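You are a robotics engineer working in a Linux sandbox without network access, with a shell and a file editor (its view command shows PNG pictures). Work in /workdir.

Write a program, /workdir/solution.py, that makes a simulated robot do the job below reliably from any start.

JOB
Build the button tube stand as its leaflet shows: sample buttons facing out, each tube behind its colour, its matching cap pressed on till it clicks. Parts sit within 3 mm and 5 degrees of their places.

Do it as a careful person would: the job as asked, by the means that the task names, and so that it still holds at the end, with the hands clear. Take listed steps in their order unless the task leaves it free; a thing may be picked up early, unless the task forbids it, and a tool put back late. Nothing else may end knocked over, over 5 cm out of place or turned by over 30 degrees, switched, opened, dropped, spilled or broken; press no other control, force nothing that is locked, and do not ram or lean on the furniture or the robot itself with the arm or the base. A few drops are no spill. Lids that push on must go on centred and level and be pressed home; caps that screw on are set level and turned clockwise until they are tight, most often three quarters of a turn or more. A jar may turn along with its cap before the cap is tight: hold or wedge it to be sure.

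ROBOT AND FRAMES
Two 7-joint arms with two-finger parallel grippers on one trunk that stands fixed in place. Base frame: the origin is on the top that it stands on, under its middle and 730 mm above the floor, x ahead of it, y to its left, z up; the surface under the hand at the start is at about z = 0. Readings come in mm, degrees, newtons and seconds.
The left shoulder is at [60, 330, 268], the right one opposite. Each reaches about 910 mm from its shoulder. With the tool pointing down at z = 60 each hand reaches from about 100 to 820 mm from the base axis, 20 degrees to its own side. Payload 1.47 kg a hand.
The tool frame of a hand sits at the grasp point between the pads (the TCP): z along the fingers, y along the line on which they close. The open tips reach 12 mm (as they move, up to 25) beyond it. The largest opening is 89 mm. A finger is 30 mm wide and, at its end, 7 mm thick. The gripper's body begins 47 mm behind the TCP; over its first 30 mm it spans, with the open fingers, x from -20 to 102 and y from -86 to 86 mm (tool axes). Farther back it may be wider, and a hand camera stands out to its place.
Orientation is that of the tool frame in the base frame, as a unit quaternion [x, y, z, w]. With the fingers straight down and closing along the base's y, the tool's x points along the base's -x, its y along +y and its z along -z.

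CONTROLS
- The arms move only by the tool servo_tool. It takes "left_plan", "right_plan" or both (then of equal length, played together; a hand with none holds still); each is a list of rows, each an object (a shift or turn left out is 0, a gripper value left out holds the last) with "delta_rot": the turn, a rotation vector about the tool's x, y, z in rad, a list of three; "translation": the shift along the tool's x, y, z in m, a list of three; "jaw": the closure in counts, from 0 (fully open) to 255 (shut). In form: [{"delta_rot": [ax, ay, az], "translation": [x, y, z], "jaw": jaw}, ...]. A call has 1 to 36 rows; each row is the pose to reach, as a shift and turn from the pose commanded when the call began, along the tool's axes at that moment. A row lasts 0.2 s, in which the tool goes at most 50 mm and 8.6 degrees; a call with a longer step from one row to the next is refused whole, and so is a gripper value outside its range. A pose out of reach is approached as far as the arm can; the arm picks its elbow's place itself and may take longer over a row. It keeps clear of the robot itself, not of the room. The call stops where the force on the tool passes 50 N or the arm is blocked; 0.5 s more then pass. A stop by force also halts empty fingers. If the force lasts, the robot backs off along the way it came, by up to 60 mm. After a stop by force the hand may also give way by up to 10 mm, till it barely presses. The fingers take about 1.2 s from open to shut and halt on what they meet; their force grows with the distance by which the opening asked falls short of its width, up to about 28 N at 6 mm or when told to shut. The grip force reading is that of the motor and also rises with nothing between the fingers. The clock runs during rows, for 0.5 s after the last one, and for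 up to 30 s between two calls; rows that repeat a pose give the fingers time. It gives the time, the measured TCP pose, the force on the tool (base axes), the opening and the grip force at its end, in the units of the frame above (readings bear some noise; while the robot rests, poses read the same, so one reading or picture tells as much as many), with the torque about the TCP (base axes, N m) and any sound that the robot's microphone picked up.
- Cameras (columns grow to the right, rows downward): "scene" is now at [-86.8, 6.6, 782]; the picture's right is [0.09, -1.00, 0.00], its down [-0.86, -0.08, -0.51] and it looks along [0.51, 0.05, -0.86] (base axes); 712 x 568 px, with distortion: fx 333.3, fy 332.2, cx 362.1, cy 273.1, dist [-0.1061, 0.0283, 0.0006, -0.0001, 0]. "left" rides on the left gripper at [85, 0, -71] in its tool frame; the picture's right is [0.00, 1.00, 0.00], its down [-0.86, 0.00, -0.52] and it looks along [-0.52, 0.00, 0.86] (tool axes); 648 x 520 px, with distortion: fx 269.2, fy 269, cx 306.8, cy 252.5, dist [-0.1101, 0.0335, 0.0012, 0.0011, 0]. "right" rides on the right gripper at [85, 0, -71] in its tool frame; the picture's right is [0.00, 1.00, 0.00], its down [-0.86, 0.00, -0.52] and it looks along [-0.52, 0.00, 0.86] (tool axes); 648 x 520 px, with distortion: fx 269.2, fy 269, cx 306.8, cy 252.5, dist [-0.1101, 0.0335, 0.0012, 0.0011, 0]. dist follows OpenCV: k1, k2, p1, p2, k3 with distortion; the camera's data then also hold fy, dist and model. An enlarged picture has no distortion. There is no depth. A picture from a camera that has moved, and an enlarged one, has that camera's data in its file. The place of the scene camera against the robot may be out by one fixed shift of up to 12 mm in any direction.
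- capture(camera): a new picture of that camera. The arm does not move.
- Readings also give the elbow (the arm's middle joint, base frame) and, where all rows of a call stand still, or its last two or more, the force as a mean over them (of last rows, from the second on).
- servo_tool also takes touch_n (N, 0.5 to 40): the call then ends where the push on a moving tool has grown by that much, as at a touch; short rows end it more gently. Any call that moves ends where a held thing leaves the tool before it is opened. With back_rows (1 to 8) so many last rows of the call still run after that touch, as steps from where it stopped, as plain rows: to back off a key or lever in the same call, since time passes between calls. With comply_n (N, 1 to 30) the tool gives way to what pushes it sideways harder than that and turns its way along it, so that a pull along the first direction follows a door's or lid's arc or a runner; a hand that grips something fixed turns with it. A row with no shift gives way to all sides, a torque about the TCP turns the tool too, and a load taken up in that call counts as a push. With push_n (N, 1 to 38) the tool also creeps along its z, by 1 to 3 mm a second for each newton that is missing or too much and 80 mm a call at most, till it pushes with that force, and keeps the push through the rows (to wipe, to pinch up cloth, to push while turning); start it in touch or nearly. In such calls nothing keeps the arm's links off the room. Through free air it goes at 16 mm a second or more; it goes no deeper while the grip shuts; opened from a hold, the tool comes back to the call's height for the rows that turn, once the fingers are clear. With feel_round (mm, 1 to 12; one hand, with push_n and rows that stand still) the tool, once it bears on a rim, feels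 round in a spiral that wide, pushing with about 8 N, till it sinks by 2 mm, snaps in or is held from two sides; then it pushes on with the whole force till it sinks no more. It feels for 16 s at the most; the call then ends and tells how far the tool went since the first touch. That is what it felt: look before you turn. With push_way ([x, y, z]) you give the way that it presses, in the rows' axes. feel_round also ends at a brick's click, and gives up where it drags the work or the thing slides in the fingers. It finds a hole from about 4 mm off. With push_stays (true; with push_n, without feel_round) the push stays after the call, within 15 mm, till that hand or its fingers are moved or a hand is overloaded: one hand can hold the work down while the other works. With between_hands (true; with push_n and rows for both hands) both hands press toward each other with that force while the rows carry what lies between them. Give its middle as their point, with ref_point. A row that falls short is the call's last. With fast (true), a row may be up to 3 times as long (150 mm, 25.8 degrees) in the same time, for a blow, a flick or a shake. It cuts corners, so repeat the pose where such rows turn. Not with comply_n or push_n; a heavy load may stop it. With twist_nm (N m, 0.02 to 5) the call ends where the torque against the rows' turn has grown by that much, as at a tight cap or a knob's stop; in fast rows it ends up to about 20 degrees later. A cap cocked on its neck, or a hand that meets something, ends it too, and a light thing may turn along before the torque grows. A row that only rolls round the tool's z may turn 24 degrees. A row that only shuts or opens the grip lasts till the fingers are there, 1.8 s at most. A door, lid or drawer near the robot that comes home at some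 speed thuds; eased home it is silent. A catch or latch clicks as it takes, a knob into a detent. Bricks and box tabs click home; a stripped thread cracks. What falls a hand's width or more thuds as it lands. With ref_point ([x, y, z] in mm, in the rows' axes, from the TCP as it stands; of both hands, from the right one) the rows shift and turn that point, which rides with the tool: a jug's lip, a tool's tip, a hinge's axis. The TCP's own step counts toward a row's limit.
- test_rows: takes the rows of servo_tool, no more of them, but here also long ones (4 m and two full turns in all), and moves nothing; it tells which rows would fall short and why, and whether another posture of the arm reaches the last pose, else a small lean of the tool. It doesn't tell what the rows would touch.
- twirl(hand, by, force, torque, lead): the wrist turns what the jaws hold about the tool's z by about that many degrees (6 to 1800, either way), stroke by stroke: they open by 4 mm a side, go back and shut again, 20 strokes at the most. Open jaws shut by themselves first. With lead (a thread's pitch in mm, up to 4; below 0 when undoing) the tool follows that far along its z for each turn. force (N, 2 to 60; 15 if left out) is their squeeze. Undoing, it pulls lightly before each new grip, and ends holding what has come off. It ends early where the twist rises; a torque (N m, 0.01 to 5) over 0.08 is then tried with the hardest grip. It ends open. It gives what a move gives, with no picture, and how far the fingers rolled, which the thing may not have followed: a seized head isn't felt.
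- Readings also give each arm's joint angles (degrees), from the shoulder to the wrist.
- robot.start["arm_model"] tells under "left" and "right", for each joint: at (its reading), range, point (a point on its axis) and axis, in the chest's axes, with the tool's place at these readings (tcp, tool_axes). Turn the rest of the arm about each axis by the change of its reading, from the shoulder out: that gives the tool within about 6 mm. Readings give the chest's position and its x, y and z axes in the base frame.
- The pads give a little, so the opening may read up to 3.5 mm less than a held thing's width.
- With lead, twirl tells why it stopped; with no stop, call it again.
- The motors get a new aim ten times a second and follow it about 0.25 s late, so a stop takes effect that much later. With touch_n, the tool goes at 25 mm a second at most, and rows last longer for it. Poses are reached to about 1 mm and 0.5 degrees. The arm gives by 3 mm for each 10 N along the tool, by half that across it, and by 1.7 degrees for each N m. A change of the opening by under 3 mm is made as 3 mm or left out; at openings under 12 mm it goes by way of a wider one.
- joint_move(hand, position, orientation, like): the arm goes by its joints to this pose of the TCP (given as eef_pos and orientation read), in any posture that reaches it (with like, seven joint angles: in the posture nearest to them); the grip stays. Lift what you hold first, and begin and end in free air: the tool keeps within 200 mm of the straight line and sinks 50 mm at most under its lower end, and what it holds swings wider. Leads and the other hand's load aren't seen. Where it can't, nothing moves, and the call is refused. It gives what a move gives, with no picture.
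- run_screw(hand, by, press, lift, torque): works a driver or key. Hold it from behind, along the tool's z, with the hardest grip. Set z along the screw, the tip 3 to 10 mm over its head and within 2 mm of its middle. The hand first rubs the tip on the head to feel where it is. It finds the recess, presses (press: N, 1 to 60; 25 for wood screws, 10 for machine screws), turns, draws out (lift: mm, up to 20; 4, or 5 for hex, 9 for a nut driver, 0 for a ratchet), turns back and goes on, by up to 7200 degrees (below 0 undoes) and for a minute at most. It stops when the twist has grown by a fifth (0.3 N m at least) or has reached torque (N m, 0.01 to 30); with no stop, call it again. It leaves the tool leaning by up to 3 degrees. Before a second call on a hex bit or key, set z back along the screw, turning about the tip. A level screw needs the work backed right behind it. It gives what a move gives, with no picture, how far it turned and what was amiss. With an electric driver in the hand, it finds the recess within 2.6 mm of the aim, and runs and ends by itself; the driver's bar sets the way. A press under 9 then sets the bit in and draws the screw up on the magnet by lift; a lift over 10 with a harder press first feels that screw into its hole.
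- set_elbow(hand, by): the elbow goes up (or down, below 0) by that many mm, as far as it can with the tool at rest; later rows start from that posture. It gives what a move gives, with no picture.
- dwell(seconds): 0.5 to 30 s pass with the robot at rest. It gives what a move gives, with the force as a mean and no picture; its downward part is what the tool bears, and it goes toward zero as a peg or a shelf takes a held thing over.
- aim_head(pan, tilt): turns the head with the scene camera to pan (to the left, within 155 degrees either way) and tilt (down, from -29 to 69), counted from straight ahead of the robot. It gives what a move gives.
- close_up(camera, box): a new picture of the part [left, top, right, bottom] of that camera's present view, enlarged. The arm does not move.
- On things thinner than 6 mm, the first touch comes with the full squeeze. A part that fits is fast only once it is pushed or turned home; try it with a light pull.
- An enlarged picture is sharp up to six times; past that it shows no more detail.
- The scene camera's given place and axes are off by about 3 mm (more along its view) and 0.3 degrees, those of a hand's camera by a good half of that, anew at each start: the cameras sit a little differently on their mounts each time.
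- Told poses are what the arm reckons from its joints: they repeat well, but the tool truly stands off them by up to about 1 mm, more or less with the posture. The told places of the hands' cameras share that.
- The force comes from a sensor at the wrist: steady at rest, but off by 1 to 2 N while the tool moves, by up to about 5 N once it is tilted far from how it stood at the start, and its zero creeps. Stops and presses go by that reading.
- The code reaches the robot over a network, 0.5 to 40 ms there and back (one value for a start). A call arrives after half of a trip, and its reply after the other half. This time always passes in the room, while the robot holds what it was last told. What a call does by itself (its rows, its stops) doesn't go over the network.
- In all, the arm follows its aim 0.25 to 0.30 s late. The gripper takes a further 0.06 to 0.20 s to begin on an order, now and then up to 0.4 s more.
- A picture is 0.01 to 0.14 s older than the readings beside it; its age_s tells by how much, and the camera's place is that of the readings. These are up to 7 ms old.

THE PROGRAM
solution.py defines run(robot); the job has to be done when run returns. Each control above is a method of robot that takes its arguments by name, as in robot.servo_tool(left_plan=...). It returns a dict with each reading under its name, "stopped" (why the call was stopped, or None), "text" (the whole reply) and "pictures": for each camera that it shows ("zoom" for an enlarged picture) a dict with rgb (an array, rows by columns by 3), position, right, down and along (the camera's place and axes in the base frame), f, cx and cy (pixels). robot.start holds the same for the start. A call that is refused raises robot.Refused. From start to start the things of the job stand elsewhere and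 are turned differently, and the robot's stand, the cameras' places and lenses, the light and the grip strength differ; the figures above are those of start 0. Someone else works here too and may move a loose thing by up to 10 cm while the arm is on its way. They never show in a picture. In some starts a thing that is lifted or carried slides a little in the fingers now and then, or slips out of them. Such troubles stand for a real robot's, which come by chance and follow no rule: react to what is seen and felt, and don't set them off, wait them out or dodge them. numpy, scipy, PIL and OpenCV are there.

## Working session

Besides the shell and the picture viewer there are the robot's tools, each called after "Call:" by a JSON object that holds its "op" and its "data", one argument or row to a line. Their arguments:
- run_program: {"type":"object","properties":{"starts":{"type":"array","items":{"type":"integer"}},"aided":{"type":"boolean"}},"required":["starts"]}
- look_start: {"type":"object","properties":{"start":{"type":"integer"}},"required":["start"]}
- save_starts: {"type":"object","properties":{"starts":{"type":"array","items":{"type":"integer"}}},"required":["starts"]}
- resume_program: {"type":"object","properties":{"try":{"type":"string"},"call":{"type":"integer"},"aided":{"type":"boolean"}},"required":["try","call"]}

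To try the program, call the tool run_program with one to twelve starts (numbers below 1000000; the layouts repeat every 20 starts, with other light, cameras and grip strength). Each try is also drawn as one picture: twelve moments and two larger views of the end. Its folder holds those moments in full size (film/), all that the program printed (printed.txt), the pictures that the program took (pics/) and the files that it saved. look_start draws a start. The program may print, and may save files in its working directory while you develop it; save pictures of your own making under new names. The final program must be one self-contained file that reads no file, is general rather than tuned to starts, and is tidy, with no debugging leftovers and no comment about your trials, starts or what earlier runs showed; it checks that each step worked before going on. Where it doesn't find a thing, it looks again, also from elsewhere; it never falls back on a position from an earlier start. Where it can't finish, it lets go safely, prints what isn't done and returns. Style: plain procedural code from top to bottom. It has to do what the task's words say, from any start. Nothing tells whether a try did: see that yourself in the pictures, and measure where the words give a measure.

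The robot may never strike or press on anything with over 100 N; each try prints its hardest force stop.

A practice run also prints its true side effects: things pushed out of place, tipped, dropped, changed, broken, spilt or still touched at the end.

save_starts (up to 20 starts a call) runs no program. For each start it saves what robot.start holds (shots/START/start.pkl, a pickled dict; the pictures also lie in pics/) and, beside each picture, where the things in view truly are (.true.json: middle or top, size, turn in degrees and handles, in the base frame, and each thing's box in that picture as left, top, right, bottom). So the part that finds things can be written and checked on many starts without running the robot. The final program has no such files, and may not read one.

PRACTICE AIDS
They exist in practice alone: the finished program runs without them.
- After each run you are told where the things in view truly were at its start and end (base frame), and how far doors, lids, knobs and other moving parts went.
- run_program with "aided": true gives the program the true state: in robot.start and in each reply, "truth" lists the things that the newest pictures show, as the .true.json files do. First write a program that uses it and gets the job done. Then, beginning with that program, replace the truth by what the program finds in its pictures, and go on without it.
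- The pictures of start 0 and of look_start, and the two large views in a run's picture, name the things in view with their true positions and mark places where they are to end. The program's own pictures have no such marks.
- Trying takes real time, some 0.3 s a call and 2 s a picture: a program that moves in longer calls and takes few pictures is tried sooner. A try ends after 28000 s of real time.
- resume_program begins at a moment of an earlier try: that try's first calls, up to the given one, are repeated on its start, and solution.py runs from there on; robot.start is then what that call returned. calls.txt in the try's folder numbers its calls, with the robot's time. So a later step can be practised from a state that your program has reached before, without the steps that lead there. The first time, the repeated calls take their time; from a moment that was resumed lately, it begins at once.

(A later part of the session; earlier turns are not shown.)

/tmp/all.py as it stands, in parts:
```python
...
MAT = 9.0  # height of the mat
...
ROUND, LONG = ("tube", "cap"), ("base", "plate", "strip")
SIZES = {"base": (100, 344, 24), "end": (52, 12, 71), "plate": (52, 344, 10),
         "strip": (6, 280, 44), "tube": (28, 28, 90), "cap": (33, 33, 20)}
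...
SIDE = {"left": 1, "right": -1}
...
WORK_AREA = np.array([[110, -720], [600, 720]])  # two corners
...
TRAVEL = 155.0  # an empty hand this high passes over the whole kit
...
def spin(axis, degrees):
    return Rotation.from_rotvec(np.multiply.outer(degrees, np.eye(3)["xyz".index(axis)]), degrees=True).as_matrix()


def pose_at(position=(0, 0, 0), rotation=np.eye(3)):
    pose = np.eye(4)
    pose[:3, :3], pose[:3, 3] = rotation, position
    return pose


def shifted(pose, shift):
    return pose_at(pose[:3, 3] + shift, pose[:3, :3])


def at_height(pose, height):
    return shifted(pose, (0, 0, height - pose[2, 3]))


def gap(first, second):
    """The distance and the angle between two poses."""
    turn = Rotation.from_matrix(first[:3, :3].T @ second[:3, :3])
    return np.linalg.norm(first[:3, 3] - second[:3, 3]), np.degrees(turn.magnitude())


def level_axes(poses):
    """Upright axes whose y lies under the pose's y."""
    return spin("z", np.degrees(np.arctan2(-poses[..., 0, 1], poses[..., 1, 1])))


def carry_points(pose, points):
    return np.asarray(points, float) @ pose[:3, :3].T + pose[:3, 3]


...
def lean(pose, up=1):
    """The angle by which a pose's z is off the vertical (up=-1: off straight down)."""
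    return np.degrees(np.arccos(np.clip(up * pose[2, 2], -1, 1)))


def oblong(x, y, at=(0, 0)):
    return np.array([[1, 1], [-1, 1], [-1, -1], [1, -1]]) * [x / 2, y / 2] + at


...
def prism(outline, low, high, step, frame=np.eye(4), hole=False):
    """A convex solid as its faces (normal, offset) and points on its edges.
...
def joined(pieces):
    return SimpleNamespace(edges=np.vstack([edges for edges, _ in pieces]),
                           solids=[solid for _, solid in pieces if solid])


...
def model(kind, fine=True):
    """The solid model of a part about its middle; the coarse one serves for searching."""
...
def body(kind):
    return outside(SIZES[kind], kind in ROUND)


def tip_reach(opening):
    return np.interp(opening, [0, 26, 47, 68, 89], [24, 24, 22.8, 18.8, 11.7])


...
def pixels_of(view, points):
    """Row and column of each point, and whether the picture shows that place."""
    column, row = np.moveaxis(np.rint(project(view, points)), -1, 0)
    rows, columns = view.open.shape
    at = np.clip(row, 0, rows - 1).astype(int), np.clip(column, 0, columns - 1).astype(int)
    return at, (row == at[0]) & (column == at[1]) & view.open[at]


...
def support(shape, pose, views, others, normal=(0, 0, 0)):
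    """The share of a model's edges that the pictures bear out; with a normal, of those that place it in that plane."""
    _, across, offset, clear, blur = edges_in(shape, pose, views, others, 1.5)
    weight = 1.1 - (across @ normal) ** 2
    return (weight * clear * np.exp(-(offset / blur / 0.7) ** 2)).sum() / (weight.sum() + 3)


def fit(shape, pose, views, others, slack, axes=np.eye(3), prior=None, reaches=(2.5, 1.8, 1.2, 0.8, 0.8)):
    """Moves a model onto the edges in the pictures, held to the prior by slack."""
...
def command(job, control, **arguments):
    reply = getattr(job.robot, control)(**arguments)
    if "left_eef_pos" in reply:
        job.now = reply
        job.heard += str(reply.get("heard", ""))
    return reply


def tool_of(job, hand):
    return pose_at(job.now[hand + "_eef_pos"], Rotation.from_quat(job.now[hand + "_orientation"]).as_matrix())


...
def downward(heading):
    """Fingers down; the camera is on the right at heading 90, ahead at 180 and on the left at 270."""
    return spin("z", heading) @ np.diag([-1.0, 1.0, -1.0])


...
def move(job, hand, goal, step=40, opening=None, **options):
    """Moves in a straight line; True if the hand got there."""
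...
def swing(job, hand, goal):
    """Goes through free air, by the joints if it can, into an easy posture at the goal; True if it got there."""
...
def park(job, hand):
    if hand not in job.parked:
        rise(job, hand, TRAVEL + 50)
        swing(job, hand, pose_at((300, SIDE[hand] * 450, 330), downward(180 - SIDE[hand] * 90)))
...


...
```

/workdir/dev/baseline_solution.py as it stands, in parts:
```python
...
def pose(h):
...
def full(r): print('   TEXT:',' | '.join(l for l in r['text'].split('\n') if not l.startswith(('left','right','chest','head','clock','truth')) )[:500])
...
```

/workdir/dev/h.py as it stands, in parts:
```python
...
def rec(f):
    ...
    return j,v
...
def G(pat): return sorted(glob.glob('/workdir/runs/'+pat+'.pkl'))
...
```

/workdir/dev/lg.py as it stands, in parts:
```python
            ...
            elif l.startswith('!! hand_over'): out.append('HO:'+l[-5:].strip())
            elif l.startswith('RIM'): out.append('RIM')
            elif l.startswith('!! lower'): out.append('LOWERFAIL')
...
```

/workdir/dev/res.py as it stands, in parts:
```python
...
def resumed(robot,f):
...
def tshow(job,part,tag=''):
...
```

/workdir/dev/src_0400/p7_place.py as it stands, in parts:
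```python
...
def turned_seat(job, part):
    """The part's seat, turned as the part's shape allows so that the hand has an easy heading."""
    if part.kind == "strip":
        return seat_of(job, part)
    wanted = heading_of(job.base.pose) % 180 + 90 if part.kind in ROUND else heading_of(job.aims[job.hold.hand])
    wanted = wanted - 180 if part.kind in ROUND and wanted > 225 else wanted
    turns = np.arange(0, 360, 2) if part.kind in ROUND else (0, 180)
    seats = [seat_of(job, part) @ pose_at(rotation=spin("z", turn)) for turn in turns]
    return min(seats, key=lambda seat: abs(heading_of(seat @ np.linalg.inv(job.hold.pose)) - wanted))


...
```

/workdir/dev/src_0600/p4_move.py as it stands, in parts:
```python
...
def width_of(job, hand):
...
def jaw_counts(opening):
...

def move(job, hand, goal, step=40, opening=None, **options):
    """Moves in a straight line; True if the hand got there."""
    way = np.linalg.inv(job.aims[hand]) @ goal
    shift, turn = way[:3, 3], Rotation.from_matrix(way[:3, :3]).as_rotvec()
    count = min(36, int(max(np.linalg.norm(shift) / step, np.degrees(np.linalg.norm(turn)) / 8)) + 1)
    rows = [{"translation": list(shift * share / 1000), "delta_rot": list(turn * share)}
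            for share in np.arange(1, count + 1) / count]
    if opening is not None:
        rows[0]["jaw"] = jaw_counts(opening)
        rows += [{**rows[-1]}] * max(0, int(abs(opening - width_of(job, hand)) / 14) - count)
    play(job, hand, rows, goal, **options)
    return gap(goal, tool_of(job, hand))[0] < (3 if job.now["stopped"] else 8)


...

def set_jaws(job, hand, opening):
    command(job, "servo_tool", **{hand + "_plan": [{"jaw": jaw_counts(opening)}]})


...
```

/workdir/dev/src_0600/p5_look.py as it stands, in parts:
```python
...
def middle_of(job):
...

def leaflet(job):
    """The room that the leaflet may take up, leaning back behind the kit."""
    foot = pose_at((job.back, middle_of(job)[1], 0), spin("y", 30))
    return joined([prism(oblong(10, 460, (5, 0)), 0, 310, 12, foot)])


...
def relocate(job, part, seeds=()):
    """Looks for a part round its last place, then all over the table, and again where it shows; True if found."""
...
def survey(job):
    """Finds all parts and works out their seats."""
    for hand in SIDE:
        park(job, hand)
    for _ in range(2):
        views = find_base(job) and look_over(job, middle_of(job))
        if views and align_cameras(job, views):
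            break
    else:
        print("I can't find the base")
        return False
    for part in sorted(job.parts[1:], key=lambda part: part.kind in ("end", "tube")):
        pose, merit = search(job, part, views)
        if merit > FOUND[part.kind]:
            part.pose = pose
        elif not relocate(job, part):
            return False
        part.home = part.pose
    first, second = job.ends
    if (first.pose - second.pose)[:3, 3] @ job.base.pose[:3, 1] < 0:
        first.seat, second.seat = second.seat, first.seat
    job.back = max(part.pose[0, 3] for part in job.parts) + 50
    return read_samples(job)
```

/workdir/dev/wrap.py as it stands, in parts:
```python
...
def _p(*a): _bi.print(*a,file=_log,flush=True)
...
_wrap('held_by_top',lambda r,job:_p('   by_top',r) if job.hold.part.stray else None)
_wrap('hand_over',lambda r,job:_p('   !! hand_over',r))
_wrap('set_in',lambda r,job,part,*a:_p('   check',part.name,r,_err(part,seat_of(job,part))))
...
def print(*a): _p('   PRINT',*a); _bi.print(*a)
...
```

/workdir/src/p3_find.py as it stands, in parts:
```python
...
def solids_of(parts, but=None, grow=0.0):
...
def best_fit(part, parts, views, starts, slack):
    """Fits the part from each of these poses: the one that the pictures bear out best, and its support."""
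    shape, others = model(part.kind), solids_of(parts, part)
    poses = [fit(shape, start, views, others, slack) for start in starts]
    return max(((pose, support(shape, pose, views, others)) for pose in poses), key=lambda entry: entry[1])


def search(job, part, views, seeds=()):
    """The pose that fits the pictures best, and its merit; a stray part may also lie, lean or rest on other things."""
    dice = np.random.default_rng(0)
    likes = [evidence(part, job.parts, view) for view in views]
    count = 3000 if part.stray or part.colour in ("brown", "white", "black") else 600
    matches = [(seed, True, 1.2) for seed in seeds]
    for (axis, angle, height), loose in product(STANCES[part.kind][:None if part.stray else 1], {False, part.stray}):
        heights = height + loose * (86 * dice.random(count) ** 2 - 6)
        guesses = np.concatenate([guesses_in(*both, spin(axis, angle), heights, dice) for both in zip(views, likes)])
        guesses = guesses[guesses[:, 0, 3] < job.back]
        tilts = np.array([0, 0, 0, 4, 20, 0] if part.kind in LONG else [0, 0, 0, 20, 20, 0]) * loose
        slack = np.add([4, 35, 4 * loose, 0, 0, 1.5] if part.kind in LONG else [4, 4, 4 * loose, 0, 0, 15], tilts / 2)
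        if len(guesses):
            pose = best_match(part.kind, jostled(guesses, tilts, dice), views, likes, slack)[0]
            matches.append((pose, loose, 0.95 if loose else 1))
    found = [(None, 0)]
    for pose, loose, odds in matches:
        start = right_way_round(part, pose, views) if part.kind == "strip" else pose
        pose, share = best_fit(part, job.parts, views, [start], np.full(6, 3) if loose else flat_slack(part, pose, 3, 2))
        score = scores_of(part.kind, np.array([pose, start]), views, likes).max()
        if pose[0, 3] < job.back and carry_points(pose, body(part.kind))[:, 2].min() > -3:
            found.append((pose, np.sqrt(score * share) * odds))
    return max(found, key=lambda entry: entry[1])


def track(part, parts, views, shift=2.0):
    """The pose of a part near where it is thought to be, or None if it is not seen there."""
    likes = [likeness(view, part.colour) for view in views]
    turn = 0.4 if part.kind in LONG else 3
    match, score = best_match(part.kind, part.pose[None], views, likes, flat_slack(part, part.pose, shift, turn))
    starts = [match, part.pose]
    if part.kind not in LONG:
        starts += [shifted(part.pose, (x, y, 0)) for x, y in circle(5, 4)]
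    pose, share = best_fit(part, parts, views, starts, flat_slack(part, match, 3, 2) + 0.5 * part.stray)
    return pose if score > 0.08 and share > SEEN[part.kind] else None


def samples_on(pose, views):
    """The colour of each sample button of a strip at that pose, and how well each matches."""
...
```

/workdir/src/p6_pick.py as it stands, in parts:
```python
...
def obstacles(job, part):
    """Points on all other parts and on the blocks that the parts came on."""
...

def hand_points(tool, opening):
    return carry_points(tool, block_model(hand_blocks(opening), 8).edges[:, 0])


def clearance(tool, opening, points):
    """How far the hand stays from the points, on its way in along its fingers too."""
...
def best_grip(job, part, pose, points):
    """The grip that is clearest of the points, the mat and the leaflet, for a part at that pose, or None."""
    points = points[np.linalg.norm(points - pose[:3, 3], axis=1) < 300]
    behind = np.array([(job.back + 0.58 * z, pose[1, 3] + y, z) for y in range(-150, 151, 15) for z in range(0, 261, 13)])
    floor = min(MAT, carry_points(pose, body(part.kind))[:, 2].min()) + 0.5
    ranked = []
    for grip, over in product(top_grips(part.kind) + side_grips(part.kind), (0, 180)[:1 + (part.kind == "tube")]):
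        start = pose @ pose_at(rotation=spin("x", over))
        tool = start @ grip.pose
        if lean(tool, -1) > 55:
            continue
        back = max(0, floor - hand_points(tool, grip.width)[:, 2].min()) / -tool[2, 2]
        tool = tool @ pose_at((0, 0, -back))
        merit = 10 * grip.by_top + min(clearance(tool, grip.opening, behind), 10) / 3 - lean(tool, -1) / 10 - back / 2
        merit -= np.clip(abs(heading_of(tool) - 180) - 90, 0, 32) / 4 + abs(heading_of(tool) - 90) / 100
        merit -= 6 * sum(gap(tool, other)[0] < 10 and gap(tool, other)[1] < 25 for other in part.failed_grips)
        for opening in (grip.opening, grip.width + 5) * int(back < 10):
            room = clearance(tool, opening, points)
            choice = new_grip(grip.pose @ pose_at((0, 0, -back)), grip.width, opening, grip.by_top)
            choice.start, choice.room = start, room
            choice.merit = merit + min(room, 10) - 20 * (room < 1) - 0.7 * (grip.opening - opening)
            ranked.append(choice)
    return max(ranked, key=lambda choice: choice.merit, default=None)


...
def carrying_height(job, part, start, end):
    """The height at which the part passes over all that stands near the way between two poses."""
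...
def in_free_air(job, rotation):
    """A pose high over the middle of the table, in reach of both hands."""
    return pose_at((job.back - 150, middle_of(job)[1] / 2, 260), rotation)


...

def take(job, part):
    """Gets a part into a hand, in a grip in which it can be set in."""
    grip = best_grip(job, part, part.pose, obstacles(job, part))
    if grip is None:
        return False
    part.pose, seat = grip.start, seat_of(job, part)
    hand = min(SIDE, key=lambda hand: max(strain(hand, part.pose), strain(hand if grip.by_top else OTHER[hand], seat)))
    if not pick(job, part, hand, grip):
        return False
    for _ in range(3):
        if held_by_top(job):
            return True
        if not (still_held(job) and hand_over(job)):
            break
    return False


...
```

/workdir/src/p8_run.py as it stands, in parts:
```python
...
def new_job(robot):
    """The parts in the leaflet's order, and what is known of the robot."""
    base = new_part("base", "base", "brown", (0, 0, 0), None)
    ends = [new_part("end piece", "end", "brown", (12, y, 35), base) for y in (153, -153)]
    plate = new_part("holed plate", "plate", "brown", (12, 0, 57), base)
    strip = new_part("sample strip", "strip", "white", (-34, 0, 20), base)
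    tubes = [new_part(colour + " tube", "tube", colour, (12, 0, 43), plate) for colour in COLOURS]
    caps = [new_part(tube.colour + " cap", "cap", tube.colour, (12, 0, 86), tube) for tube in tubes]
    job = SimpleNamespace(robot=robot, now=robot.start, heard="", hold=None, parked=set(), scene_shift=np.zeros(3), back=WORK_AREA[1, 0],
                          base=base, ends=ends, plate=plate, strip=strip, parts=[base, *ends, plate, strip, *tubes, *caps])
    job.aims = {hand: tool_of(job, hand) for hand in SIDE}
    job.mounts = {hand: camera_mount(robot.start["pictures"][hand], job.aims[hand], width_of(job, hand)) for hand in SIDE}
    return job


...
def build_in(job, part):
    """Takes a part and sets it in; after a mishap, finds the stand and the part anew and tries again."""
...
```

View /workdir/v.png

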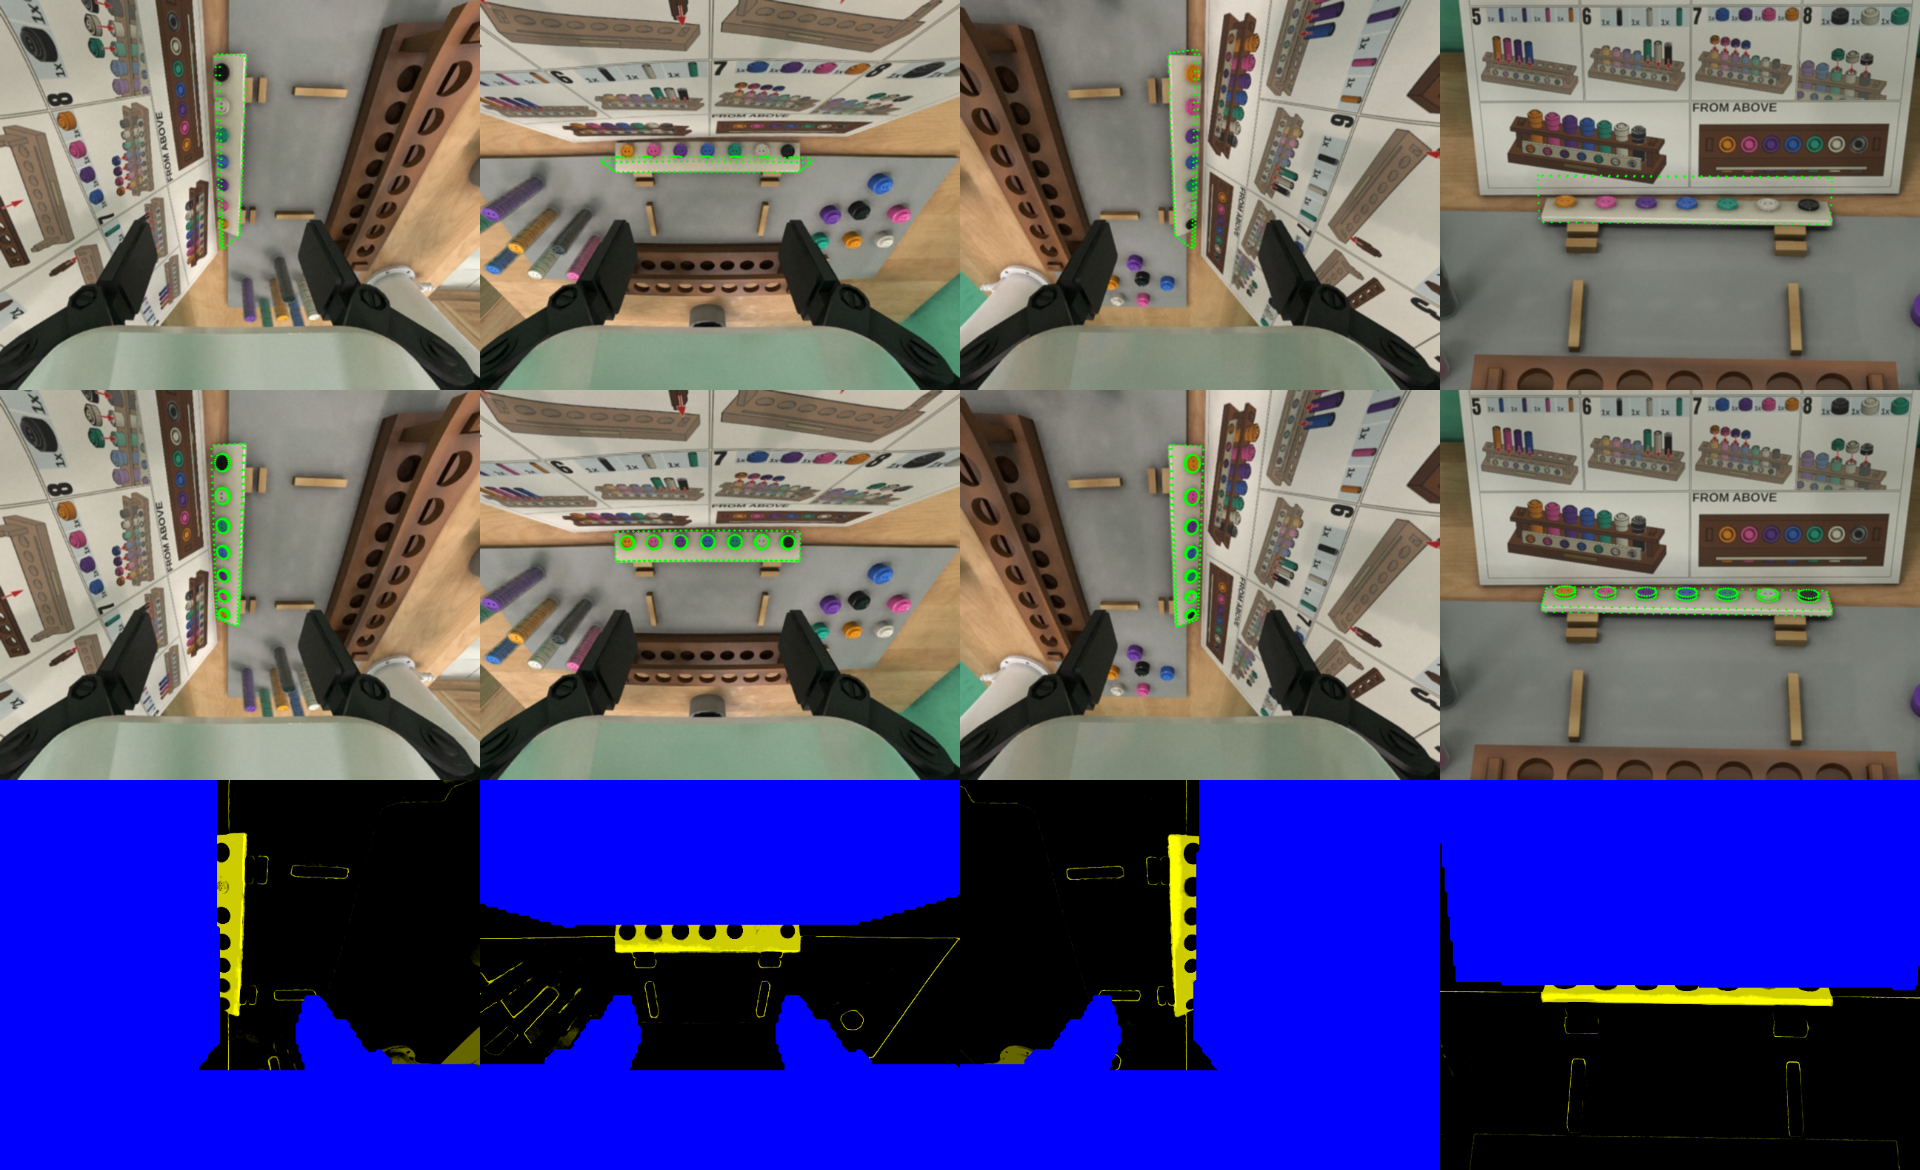

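```bash
cd /workdir/dev && cat > t47.py <<'E'
from h import *
ims=[]
for f in G('020_start*/*sample_strip_pick*')[:12]:
    j,v=rec(f); x0=j.strip.pose[0,3]-440; y0=j.strip.pose[1,3]
    out=[]
    for y in (-40,0):
        xs=np.arange(470,530,.5); P=np.c_[xs+x0,np.full(len(xs),y0+y-60),np.full(len(xs),3.)]
        at,seen=pixels_of(v,P); c=v.rgb[at]; sat=np.ptp(c,axis=1)/c.max(1)
        k=np.nonzero(sat>.25)[0]; out.append((xs[k[0]],xs[k[np.argmax(np.r_[np.diff(k)>1,True])]]) if len(k) else None)
    print(f[18:26],round(x0),round(j.back-x0),out)
E
python t47.py
```

```text
start31/ 50 490 [(np.float64(476.0), np.float64(500.5)), (np.float64(476.0), np.float64(501.0))]
start32/ 50 490 [(np.float64(476.0), np.float64(493.5)), (np.float64(476.0), np.float64(494.0))]
start32/ -188 728 [(np.float64(470.0), np.float64(475.0)), (np.float64(470.0), np.float64(472.5))]
start32/ -188 728 [(np.float64(470.0), np.float64(470.0)), (np.float64(483.0), np.float64(529.5))]
start32/ -188 727 [(np.float64(470.0), np.float64(529.5)), (np.float64(470.0), np.float64(473.5))]
start32/ -188 728 [(np.float64(481.0), np.float64(529.5)), (np.float64(470.0), np.float64(529.5))]
start33/ 0 490 [(np.float64(476.5), np.float64(494.0)), (np.float64(476.5), np.float64(493.5))]
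start34/ 0 490 [(np.float64(476.0), np.float64(494.0)), (np.float64(476.0), np.float64(494.0))]
start35/ 0 492 [(np.float64(476.0), np.float64(500.5)), (np.float64(476.5), np.float64(500.5))]
start36/ 51 490 [(np.float64(476.5), np.float64(493.5)), (np.float64(476.5), np.float64(494.0))]
start37/ 1 490 [(np.float64(475.0), np.float64(493.0)), (np.float64(475.0), np.float64(493.0))]
start39/ 1 498 [(np.float64(475.5), np.float64(494.5)), (np.float64(475.5), np.float64(494.5))]
```

```bash
cd /workdir && python - <<'E'
def sub(f,a,b):
    s=open(f).read(); assert s.count(a)==1,(f,a,s.count(a)); open(f,'w').write(s.replace(a,b))
f='src/p3_find.py'
sub(f,'''    """Fits the part from each of these poses: the one that the pictures bear out best, and its support."""
    shape, others = model(part.kind), solids_of(parts, part)
    poses = [fit(shape, start, views, others, slack) for start in starts]
    return max(((pose, support(shape, pose, views, others)) for pose in poses), key=lambda entry: entry[1])
''','''    """Fits the part from each start: the pose best borne out (in doubt, near the first start) and its support."""
    shape, others = model(part.kind), solids_of(parts, part)
    poses = [fit(shape, start, views, others, slack) for start in starts]
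    return max(((pose, support(shape, pose, views, others)) for pose in poses),
               key=lambda entry: entry[1] - 0.015 * gap(entry[0], starts[0])[0])
''')
sub(f,'starts = [match, part.pose]','starts = [part.pose, match]')
sub(f,'''        guesses = guesses[guesses[:, 0, 3] < job.back]
''','')
sub(f,'''        if pose[0, 3] < job.back and carry_points(pose, body(part.kind))[:, 2].min() > -3:
''','''        if part.kind == "strip":
            odds *= 1 + 0.07 * samples_on(pose, views)[1].sum()
        if pose[0, 3] < WORK_AREA[1, 0] and carry_points(pose, body(part.kind))[:, 2].min() > -3:
''')
sub('src/p5_look.py','job.back = max(part.pose[0, 3] for part in job.parts) + 50','job.back = job.strip.pose[0, 3] + 50')
E
cat > dev/xP.py <<'E'
def move_both(job, start, goal, step=10, **options):
    way = np.linalg.inv(start) @ goal
    shift, turn = way[:3, 3], Rotation.from_matrix(way[:3, :3]).as_rotvec()
    count = min(36, int(max(np.linalg.norm(shift) / step, np.degrees(np.linalg.norm(turn)) / 3)) + 1)
    plans = {}
    for hand in SIDE:
        local = np.linalg.inv(tool_of(job, hand)) @ start
        steps = [local @ pose_at(shift * share, Rotation.from_rotvec(turn * share).as_matrix()) @ np.linalg.inv(local) for share in np.arange(1, count + 1) / count]
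        plans[hand + "_plan"] = [{"translation": list(s[:3, 3] / 1000), "delta_rot": list(Rotation.from_matrix(s[:3, :3]).as_rotvec())} for s in steps]
    r=command(job, "servo_tool", **plans, **options)
    _p(r['text'][:300].replace('\n',' ') if r['stopped'] else '')
    job.aims = {hand: tool_of(job, hand) for hand in SIDE}
def run(robot):
    job,part=resumed(robot,'state.bin')
    mid=pose_at((472,0,15))
    T={h:pose_at((470,s*(140+7+10),11+24),downward(0)) for h,s in SIDE.items()}
    for h in SIDE:
        swing(job,h,at_height(T[h],205)); move(job,h,at_height(T[h],80),opening=0); move(job,h,T[h],20,touch_n=5)
    for h,s in SIDE.items():
        move(job,h,shifted(T[h],(0,-s*8,0)),touch_n=4)
    o=dict(between_hands=True,push_n=10)
    command(job,'servo_tool',left_plan=[{}]*6,right_plan=[{}]*6,**o)
    up=shifted(mid,(0,0,45)); move_both(job,mid,up,**o)
    over=pose_at((355,0,60)); move_both(job,up,over,**o)
    down=pose_at((355,0,36)); move_both(job,over,down,**o)
    for h,s in SIDE.items():
        move(job,h,shifted(job.aims[h],(0,s*12,0)))
    for h in SIDE: park(job,h)
    tshow(job,part)
E
./mk.sh dev/res.py dev/state.py dev/xP.py
```

```text
(no output)
```

Call:
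{"op": "resume_program", "data": {
  "try": "021_start34",
  "call": 93,
  "aided": true
}}

```text
start 34: the program ran to its end; ended at 208 s after 21 calls; force stops 0; side effects: none; picture: runs/023_start34/film.png
truly, at the start (base frame, mm): holed plate middle [355.0, 0.0, 26.0], turned -90.0 degrees; sample strip middle [438.0, 0.0, 31.0], turned -90.0 degrees; end piece middle [220.0, 245.0, 45.0], turned -90.0 degrees; end piece middle [220.0, -245.0, 45.0], turned -90.0 degrees; orange button tube middle [365.0, 295.0, 54.0], turned -90.0 degrees; pink button tube middle [300.0, 225.0, 54.0], turned -90.0 degrees; purple button tube middle [430.0, 295.0, 54.0], turned -90.0 degrees; blue button tube middle [312.0, 365.0, 54.0], turned 165.0 degrees; teal button tube middle [380.0, 384.0, 54.0], turned -56.0 degrees; white button tube middle [300.0, 295.0, 54.0], turned -90.0 degrees; black button tube middle [365.0, 225.0, 54.0], turned -90.0 degrees; orange tube cap middle [300.0, -295.0, 19.0], turned -90.0 degrees; pink tube cap middle [365.0, -365.0, 19.0], turned -90.0 degrees; purple tube cap middle [365.0, -225.0, 19.0], turned -90.0 degrees; blue tube cap middle [430.0, -295.0, 19.0], turned -90.0 degrees; teal tube cap middle [300.0, -225.0, 19.0], turned -90.0 degrees
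truly, at the end (base frame, mm): holed plate middle [253.0, 1.0, 78.0], turned -90.0 degrees; sample strip middle [354.0, 0.0, 26.0], turned -90.0 degrees; end piece middle [252.0, 153.0, 56.0], turned -90.0 degrees; end piece middle [252.0, -153.0, 56.0], turned -90.0 degrees; orange button tube middle [365.0, 295.0, 54.0], turned -90.0 degrees; pink button tube middle [300.0, 225.0, 54.0], turned -90.0 degrees; purple button tube middle [430.0, 295.0, 54.0], turned -90.0 degrees; blue button tube middle [312.0, 365.0, 54.0], turned 165.0 degrees; teal button tube middle [380.0, 384.0, 54.0], turned -56.0 degrees; white button tube middle [300.0, 295.0, 54.0], turned -90.0 degrees; black button tube middle [365.0, 225.0, 54.0], turned -90.0 degrees; orange tube cap middle [300.0, -295.0, 19.0], turned -90.0 degrees; pink tube cap middle [365.0, -365.0, 19.0], turned -90.0 degrees; purple tube cap middle [365.0, -225.0, 19.0], turned -90.0 degrees; blue tube cap middle [430.0, -295.0, 19.0], turned -90.0 degrees; teal tube cap middle [300.0, -225.0, 19.0], turned -90.0 degrees
 [([354.0, 0.0, 26.0], -90.0, 90)]
```

```bash
cd /workdir && cut -c1-230 runs/023_start34/log.txt
```

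```text
  1 l 178.7 joint at [470.1 158.  205.5] hd 0.1 ln 0.1 F [-0.5, 0.7, 0.1] w 14.7 J [  22   -3    1  125    0   59 -157]   
  2 l 180.9 servo at [470.  156.7  79.8] hd 0.1 ln 0.1 F [-0.1, 0.6, 0.2] w 0.0 J [  22    9    1  133    0   38 -157]   
  3 l 183.3 servo at [469.9 157.2  34.8] hd 0.1 ln 0.1 F [-0.2, 0.4, 0.4] w 0.0 J [  21   15    2  134   -1   30 -156] {'touch_n': 5}  
  4 r 185.0 joint at [ 469.8 -155.9  204.4] hd 0.0 ln 0.3 F [-0.1, -0.5, 0.2] w 88.4 J [  21   -3    2  124    0   59 -157]   
  5 r 186.8 servo at [ 470.2 -156.7   79.9] hd 0.0 ln 0.3 F [-0.4, -0.1, 0.2] w 0.0 J [  20    9    3  133    0   38 -157]   
  6 r 189.2 servo at [ 469.7 -157.2   35.1] hd 0.0 ln 0.3 F [-0.6, -0.1, 0.1] w 0.0 J [  20   15    3  134   -1   30 -156] {'touch_n': 5}  
  7 l 190.1 servo at [470.2 149.2  35.1] hd 0.1 ln 0.0 F [-0.6, 1.7, 0.3] w 0.0 J [  22   16    2  133   -1   31 -155] {'touch_n': 4}  
  8 r 191.1 servo at [ 469.7 -157.1   35.1] hd 359.8 ln 0.2 F [-0.2, -0.6, 0.1] w 0.0 J [  20   15    3  134   -1   30 -156] {'touch_n': 4} stopped in row 1 (right hand): the force on the tool changed by as muc 
  9 l 192.9 servo at [470.2 149.   35.1] hd 0.3 ln 0.4 F [-1.3, 10.6, 2.9] w 0.0 J [  22   16    2  133   -2   31 -154] {'push_n': 10}  
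  9 r 192.9 servo at [ 469.8 -156.7   34.9] hd 359.9 ln 0.5 F [-0.9, -10.1, 2.5] w 0.0 J [  20   15    3  134   -2   31 -155] {'push_n': 10}  
  10 l 194.5 servo at [470.2 149.4  78.4] hd 0.3 ln 0.4 F [-0.3, 10.5, 0.1] w 0.0 J [  22   10    2  132   -1   38 -155] {'push_n': 10}  
  10 r 194.5 servo at [ 469.6 -156.5   78.2] hd 359.9 ln 0.5 F [-0.3, -10.1, 0.0] w 0.0 J [  20    9    3  133   -2   38 -156] {'push_n': 10}  

  11 l 197.5 servo at [351.7 149.1  77.9] hd 0.3 ln 0.5 F [-0.3, 12.1, -0.2] w 0.0 J [  25   -8    7  154    1   34 -149] {'push_n': 10}  
  11 r 197.5 servo at [ 351.5 -156.7   77.9] hd 0.0 ln 0.7 F [-0.3, -11.6, -0.1] w 0.0 J [  24   -8    8  154    1   35 -150] {'push_n': 10}  

  12 l 198.7 servo at [352.1 149.4  55. ] hd 0.2 ln 0.4 F [-1.5, 9.8, 2.8] w 0.0 J [  25   -4    7  154    0   30 -148] {'push_n': 10}  
  12 r 198.7 servo at [ 351.7 -156.3   54.8] hd 0.0 ln 0.6 F [-0.5, -9.7, 1.1] w 0.0 J [  23   -4    8  155    1   30 -150] {'push_n': 10}  

  13 l 199.5 servo at [353.1 156.7  56.1] hd 0.1 ln 0.1 F [-0.3, 0.2, 0.1] w 0.0 J [  24   -4    6  155    1   29 -150]   
  14 r 200.3 servo at [ 352.7 -164.1   55.7] hd 0.1 ln 0.1 F [-0.2, 0.0, 0.1] w 0.0 J [  23   -5    7  156    1   29 -151]   
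  15 l 202.1 servo at [352.3 157.8 205. ] hd 0.1 ln 0.2 F [-0.6, 0.7, 0.2] w 0.0 J [  26  -24    5  144    2   60 -151]   
  16 l 204.0 joint at [299.8 450.1 330.4] hd 90.0 ln 0.1 F [-0.3, 0.4, 0.1] w 0.0 J [ -27  -42    0  135    0   86 -117]   
  17 r 205.8 servo at [ 352.2 -165.3  205.3] hd 0.1 ln 0.2 F [-0.3, 0.1, 0.1] w 0.0 J [  24  -25    5  145    2   60 -153]   
  18 r 207.7 joint at [ 299.5 -450.7  329.9] hd 269.8 ln 0.2 F [0.3, -0.2, 0.0] w 0.0 J [ -27  -42    0  135    0   86 -117]   
   pic 19 001_r_tshow_scene
```

```bash
cd /workdir && python - <<'E'
def sub(f,a,b):
    s=open(f).read(); assert s.count(a)==1,(f,a,s.count(a)); open(f,'w').write(s.replace(a,b))
f='src/p4_move.py'
sub(f,'''def move(job, hand, goal, step=40, opening=None, **options):
    """Moves in a straight line; True if the hand got there."""
    way = np.linalg.inv(job.aims[hand]) @ goal
    shift, turn = way[:3, 3], Rotation.from_matrix(way[:3, :3]).as_rotvec()
    count = min(36, int(max(np.linalg.norm(shift) / step, np.degrees(np.linalg.norm(turn)) / 8)) + 1)
    rows = [{"translation": list(shift * share / 1000), "delta_rot": list(turn * share)}
            for share in np.arange(1, count + 1) / count]
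    if opening is not None:
        rows[0]["jaw"] = jaw_counts(opening)
        rows += [{**rows[-1]}] * max(0, int(abs(opening - width_of(job, hand)) / 14) - count)
''','''def way_between(start, goal, step, turn_step):
    """Poses in even steps from the start to the goal."""
    way = np.linalg.inv(start) @ goal
    shift, turn = way[:3, 3], Rotation.from_matrix(way[:3, :3]).as_rotvec(degrees=True)
    count = min(36, int(max(np.linalg.norm(shift) / step, np.linalg.norm(turn) / turn_step)) + 1)
    return [start @ pose_at(shift * share, Rotation.from_rotvec(turn * share, degrees=True).as_matrix())
            for share in np.arange(1, count + 1) / count]


def rows_to(start, poses):
    return [{"translation": list(way[:3, 3] / 1000), "delta_rot": list(Rotation.from_matrix(way[:3, :3]).as_rotvec())}
            for way in np.linalg.inv(start) @ poses]


def move(job, hand, goal, step=40, opening=None, **options):
    """Moves in a straight line; True if the hand got there."""
    rows = rows_to(job.aims[hand], way_between(job.aims[hand], goal, step, 8))
    if opening is not None:
        rows += [{**rows[-1]}] * max(0, int(abs(opening - width_of(job, hand)) / 14) - len(rows))
        rows[0]["jaw"] = jaw_counts(opening)
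''')
sub(f,'''def set_jaws(''','''def move_between_hands(job, start, goal):
    """Both hands press on a part and take it from one pose to the other; True if they still press on it."""
    poses = way_between(start, goal, 12, 3) @ np.linalg.inv(start)
    poses = np.concatenate([[np.eye(4)] * 4, poses])
    plans = {hand + "_plan": rows_to(tool_of(job, hand), poses @ tool_of(job, hand)) for hand in SIDE}
    command(job, "servo_tool", between_hands=True, push_n=10, **plans)
    job.aims = {hand: tool_of(job, hand) for hand in SIDE}
    return not job.now["stopped"] and np.linalg.norm(job.now["left_wrist_force"]) > 5


def set_jaws(''')
f='src/p5_look.py'
sub(f,'''def leaflet(job):
    """The room that the leaflet may take up, leaning back behind the kit."""
    foot = pose_at((job.back, middle_of(job)[1], 0), spin("y", 30))
    return joined([prism(oblong(10, 460, (5, 0)), 0, 310, 12, foot)])
''','''def leaflet(job):
    """The room that the leaflet may take up, leaning back behind the kit."""
    return joined([prism(oblong(10, 460, (5, 0)), 0, 310, 12, pose_at(job.back, spin("y", 30)))])
''')
sub(f,'job.back = job.strip.pose[0, 3] + 50','job.back = np.array([job.strip.pose[0, 3] + 50, middle_of(job)[1], 0])')
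sub('src/p8_run.py','back=WORK_AREA[1, 0]','back=np.array([WORK_AREA[1, 0], 0, 0])')
f='src/p6_pick.py'
sub(f,'''def hand_points(''','''def background(job):
    """Points on the leaflet, and on the wall that it leans against, with room for the wrist."""
    slope = [(0.58 * z, y, z) for y in range(-225, 226, 15) for z in range(0, 200, 13)]
    wall = [(115, y, z) for y in range(-600, 601, 30) for z in range(200, 500, 30)]
    return job.back + np.array(slope + wall)


def hand_points(''')
sub(f,'''    behind = np.array([(job.back + 0.58 * z, pose[1, 3] + y, z) for y in range(-150, 151, 15) for z in range(0, 261, 13)])
''','''    behind = background(job)
''')
sub(f,'''        if lean(tool, -1) > 55:
            continue
''','''        if lean(tool, -1) > 55 or clearance(tool, grip.width, behind) == 0:
            continue
''')
sub(f,'return pose_at((job.back - 150, middle_of(job)[1] / 2, 260), rotation)','return pose_at((job.back[0] - 150, job.back[1] / 2, 260), rotation)')
sub(f,'''def take(job, part):
    """Gets a part into a hand, in a grip in which it can be set in."""
    grip = best_grip(job, part, part.pose, obstacles(job, part))
    if grip is None:
        return False
''','''def at_end(job, part, frames, side):
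    """The pose, in a long part's level frames, for a shut hand just off one end, clearest of all else."""
    points = np.vstack([obstacles(job, part), background(job)])
    end = np.linalg.inv(frames[0]) @ part.pose @ (0, side * SIZES[part.kind][1] / 2, 0, 1)
    tips = pose_at((0, end[1] + np.sign(end[1]) * 23, max(end[2] - 8, MAT + 2 - frames[0][2, 3])))
    tools = [tips @ pose_at(rotation=spin("y", tilt) @ downward(heading)) @ pose_at((0, 0, -tip_reach(0)))
             for tilt in (0, -15, 15) for heading in (0, 180, 90, 270)]
    return max(tools, key=lambda tool: min(8, *(clearance(frame @ tool, 0, points) for frame in frames)))


def lift_by_ends(job, part):
    """Lifts a long part that no grip can reach between the shut fingers of both hands, onto the plate's blocks."""
    side = 1 if part.pose[1, 1] > 0 else -1
    start = pose_at(part.pose[:3, 3], level_axes(part.pose * side))
    goal = shifted(job.plate.home, (0, 0, np.ptp(body(part.kind) @ part.pose[2, :3]) / 2))
    goal[:3, :3] = spin("z", np.degrees(np.arctan(-goal[0, 1] / goal[1, 1])))
    height = max(start[2, 3] + 20, carrying_height(job, part, start, goal))
    for hand in SIDE:
        park(job, hand)
    ready = True
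    for hand in SIDE:
        tool = start @ at_end(job, part, [start, goal], side * SIDE[hand])
        ready = ready and swing(job, hand, at_height(tool, TRAVEL + 50))
        if ready:
            move(job, hand, at_height(tool, TRAVEL), opening=0)
            move(job, hand, tool, touch_n=5)
            ready = tool_of(job, hand)[2, 3] < tool[2, 3] + 6
    if ready:
        for hand in SIDE:
            move(job, hand, shifted(job.aims[hand], -SIDE[hand] * 8 * start[:3, 1]), touch_n=4)
        stops = [start, start, at_height(start, height), at_height(goal, height), goal]
        for here, there in zip(stops, stops[1:]):
            if not move_between_hands(job, here, there):
                break
            part.pose = there @ np.linalg.inv(here) @ part.pose
        for hand in SIDE:
            move(job, hand, shifted(job.aims[hand], SIDE[hand] * 8 * here[:3, 1]), touch_n=6)
    for hand in SIDE:
        park(job, hand)


def take(job, part):
    """Gets a part into a hand, in a grip in which it can be set in."""
    grip = best_grip(job, part, part.pose, obstacles(job, part))
    if part.kind in LONG and (grip is None or grip.merit < 0):
        lift_by_ends(job, part)
        return False
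    if grip is None:
        return False
''')
E
cat > dev/xP.py <<'E'
def run(robot):
    job,part=resumed(robot,'state.bin'); job.back=np.array([job.back,0,0])
    print(relocate(job,part,[part.pose]))
    print(build_in(job,part))
    for h in SIDE: park(job,h)
    tshow(job,part)
E
sed -i "s/^_wrap('hand_over'/_wrap('lift_by_ends',lambda r,job,part:_p('   !! lift_by_ends'))\n_wrap('hand_over'/" dev/wrap.py
sed -i "s/            elif l.startswith('RIM')/            elif l.startswith('!! lift_by'): out.append('LIFT')\n            elif l.startswith('RIM')/" dev/lg.py
./mk.sh dev/res.py dev/state.py dev/xP.py
```

```text
(no output)
```

Call:
{"op": "resume_program", "data": {
  "try": "021_start34",
  "call": 93,
  "aided": true
}}

```text
start 34: the program ran to its end; ended at 340 s after 84 calls; force stops 0; side effects: none; picture: runs/024_start34/film.png
truly, at the start (base frame, mm): holed plate middle [355.0, 0.0, 26.0], turned -90.0 degrees; sample strip middle [438.0, 0.0, 31.0], turned -90.0 degrees; end piece middle [220.0, 245.0, 45.0], turned -90.0 degrees; end piece middle [220.0, -245.0, 45.0], turned -90.0 degrees; orange button tube middle [365.0, 295.0, 54.0], turned -90.0 degrees; pink button tube middle [300.0, 225.0, 54.0], turned -90.0 degrees; purple button tube middle [430.0, 295.0, 54.0], turned -90.0 degrees; blue button tube middle [312.0, 365.0, 54.0], turned 165.0 degrees; teal button tube middle [380.0, 384.0, 54.0], turned -56.0 degrees; white button tube middle [300.0, 295.0, 54.0], turned -90.0 degrees; black button tube middle [365.0, 225.0, 54.0], turned -90.0 degrees; orange tube cap middle [300.0, -295.0, 19.0], turned -90.0 degrees; pink tube cap middle [365.0, -365.0, 19.0], turned -90.0 degrees; purple tube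 cap middle [365.0, -225.0, 19.0], turned -90.0 degrees; blue tube cap middle [430.0, -295.0, 19.0], turned -90.0 degrees; teal tube cap middle [300.0, -225.0, 19.0], turned -90.0 degrees
truly, at the end (base frame, mm): holed plate middle [253.0, 5.0, 78.0], turned -90.0 degrees; sample strip middle [204.0, 5.0, 41.0], turned -90.0 degrees; end piece middle [252.0, 157.0, 56.0], turned -90.0 degrees; end piece middle [252.0, -149.0, 56.0], turned -90.0 degrees; orange button tube middle [365.0, 295.0, 54.0], turned -90.0 degrees; pink button tube middle [300.0, 225.0, 54.0], turned -90.0 degrees; purple button tube middle [430.0, 295.0, 54.0], turned -90.0 degrees; blue button tube middle [312.0, 365.0, 54.0], turned 165.0 degrees; teal button tube middle [380.0, 384.0, 54.0], turned -56.0 degrees; white button tube middle [300.0, 295.0, 54.0], turned -90.0 degrees; black button tube middle [365.0, 225.0, 54.0], turned -90.0 degrees; orange tube cap middle [300.0, -295.0, 19.0], turned -90.0 degrees; pink tube cap middle [365.0, -365.0, 19.0], turned -90.0 degrees; purple tube cap middle [365.0, -225.0, 19.0], turned -90.0 degrees; blue tube cap middle [430.0, -295.0, 19.0], turned -90.0 degrees; teal tube cap middle [300.0, -225.0, 19.0], turned -90.0 degrees
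True
True
 [([204.0, 5.0, 41.0], -90.0, 0)]
```

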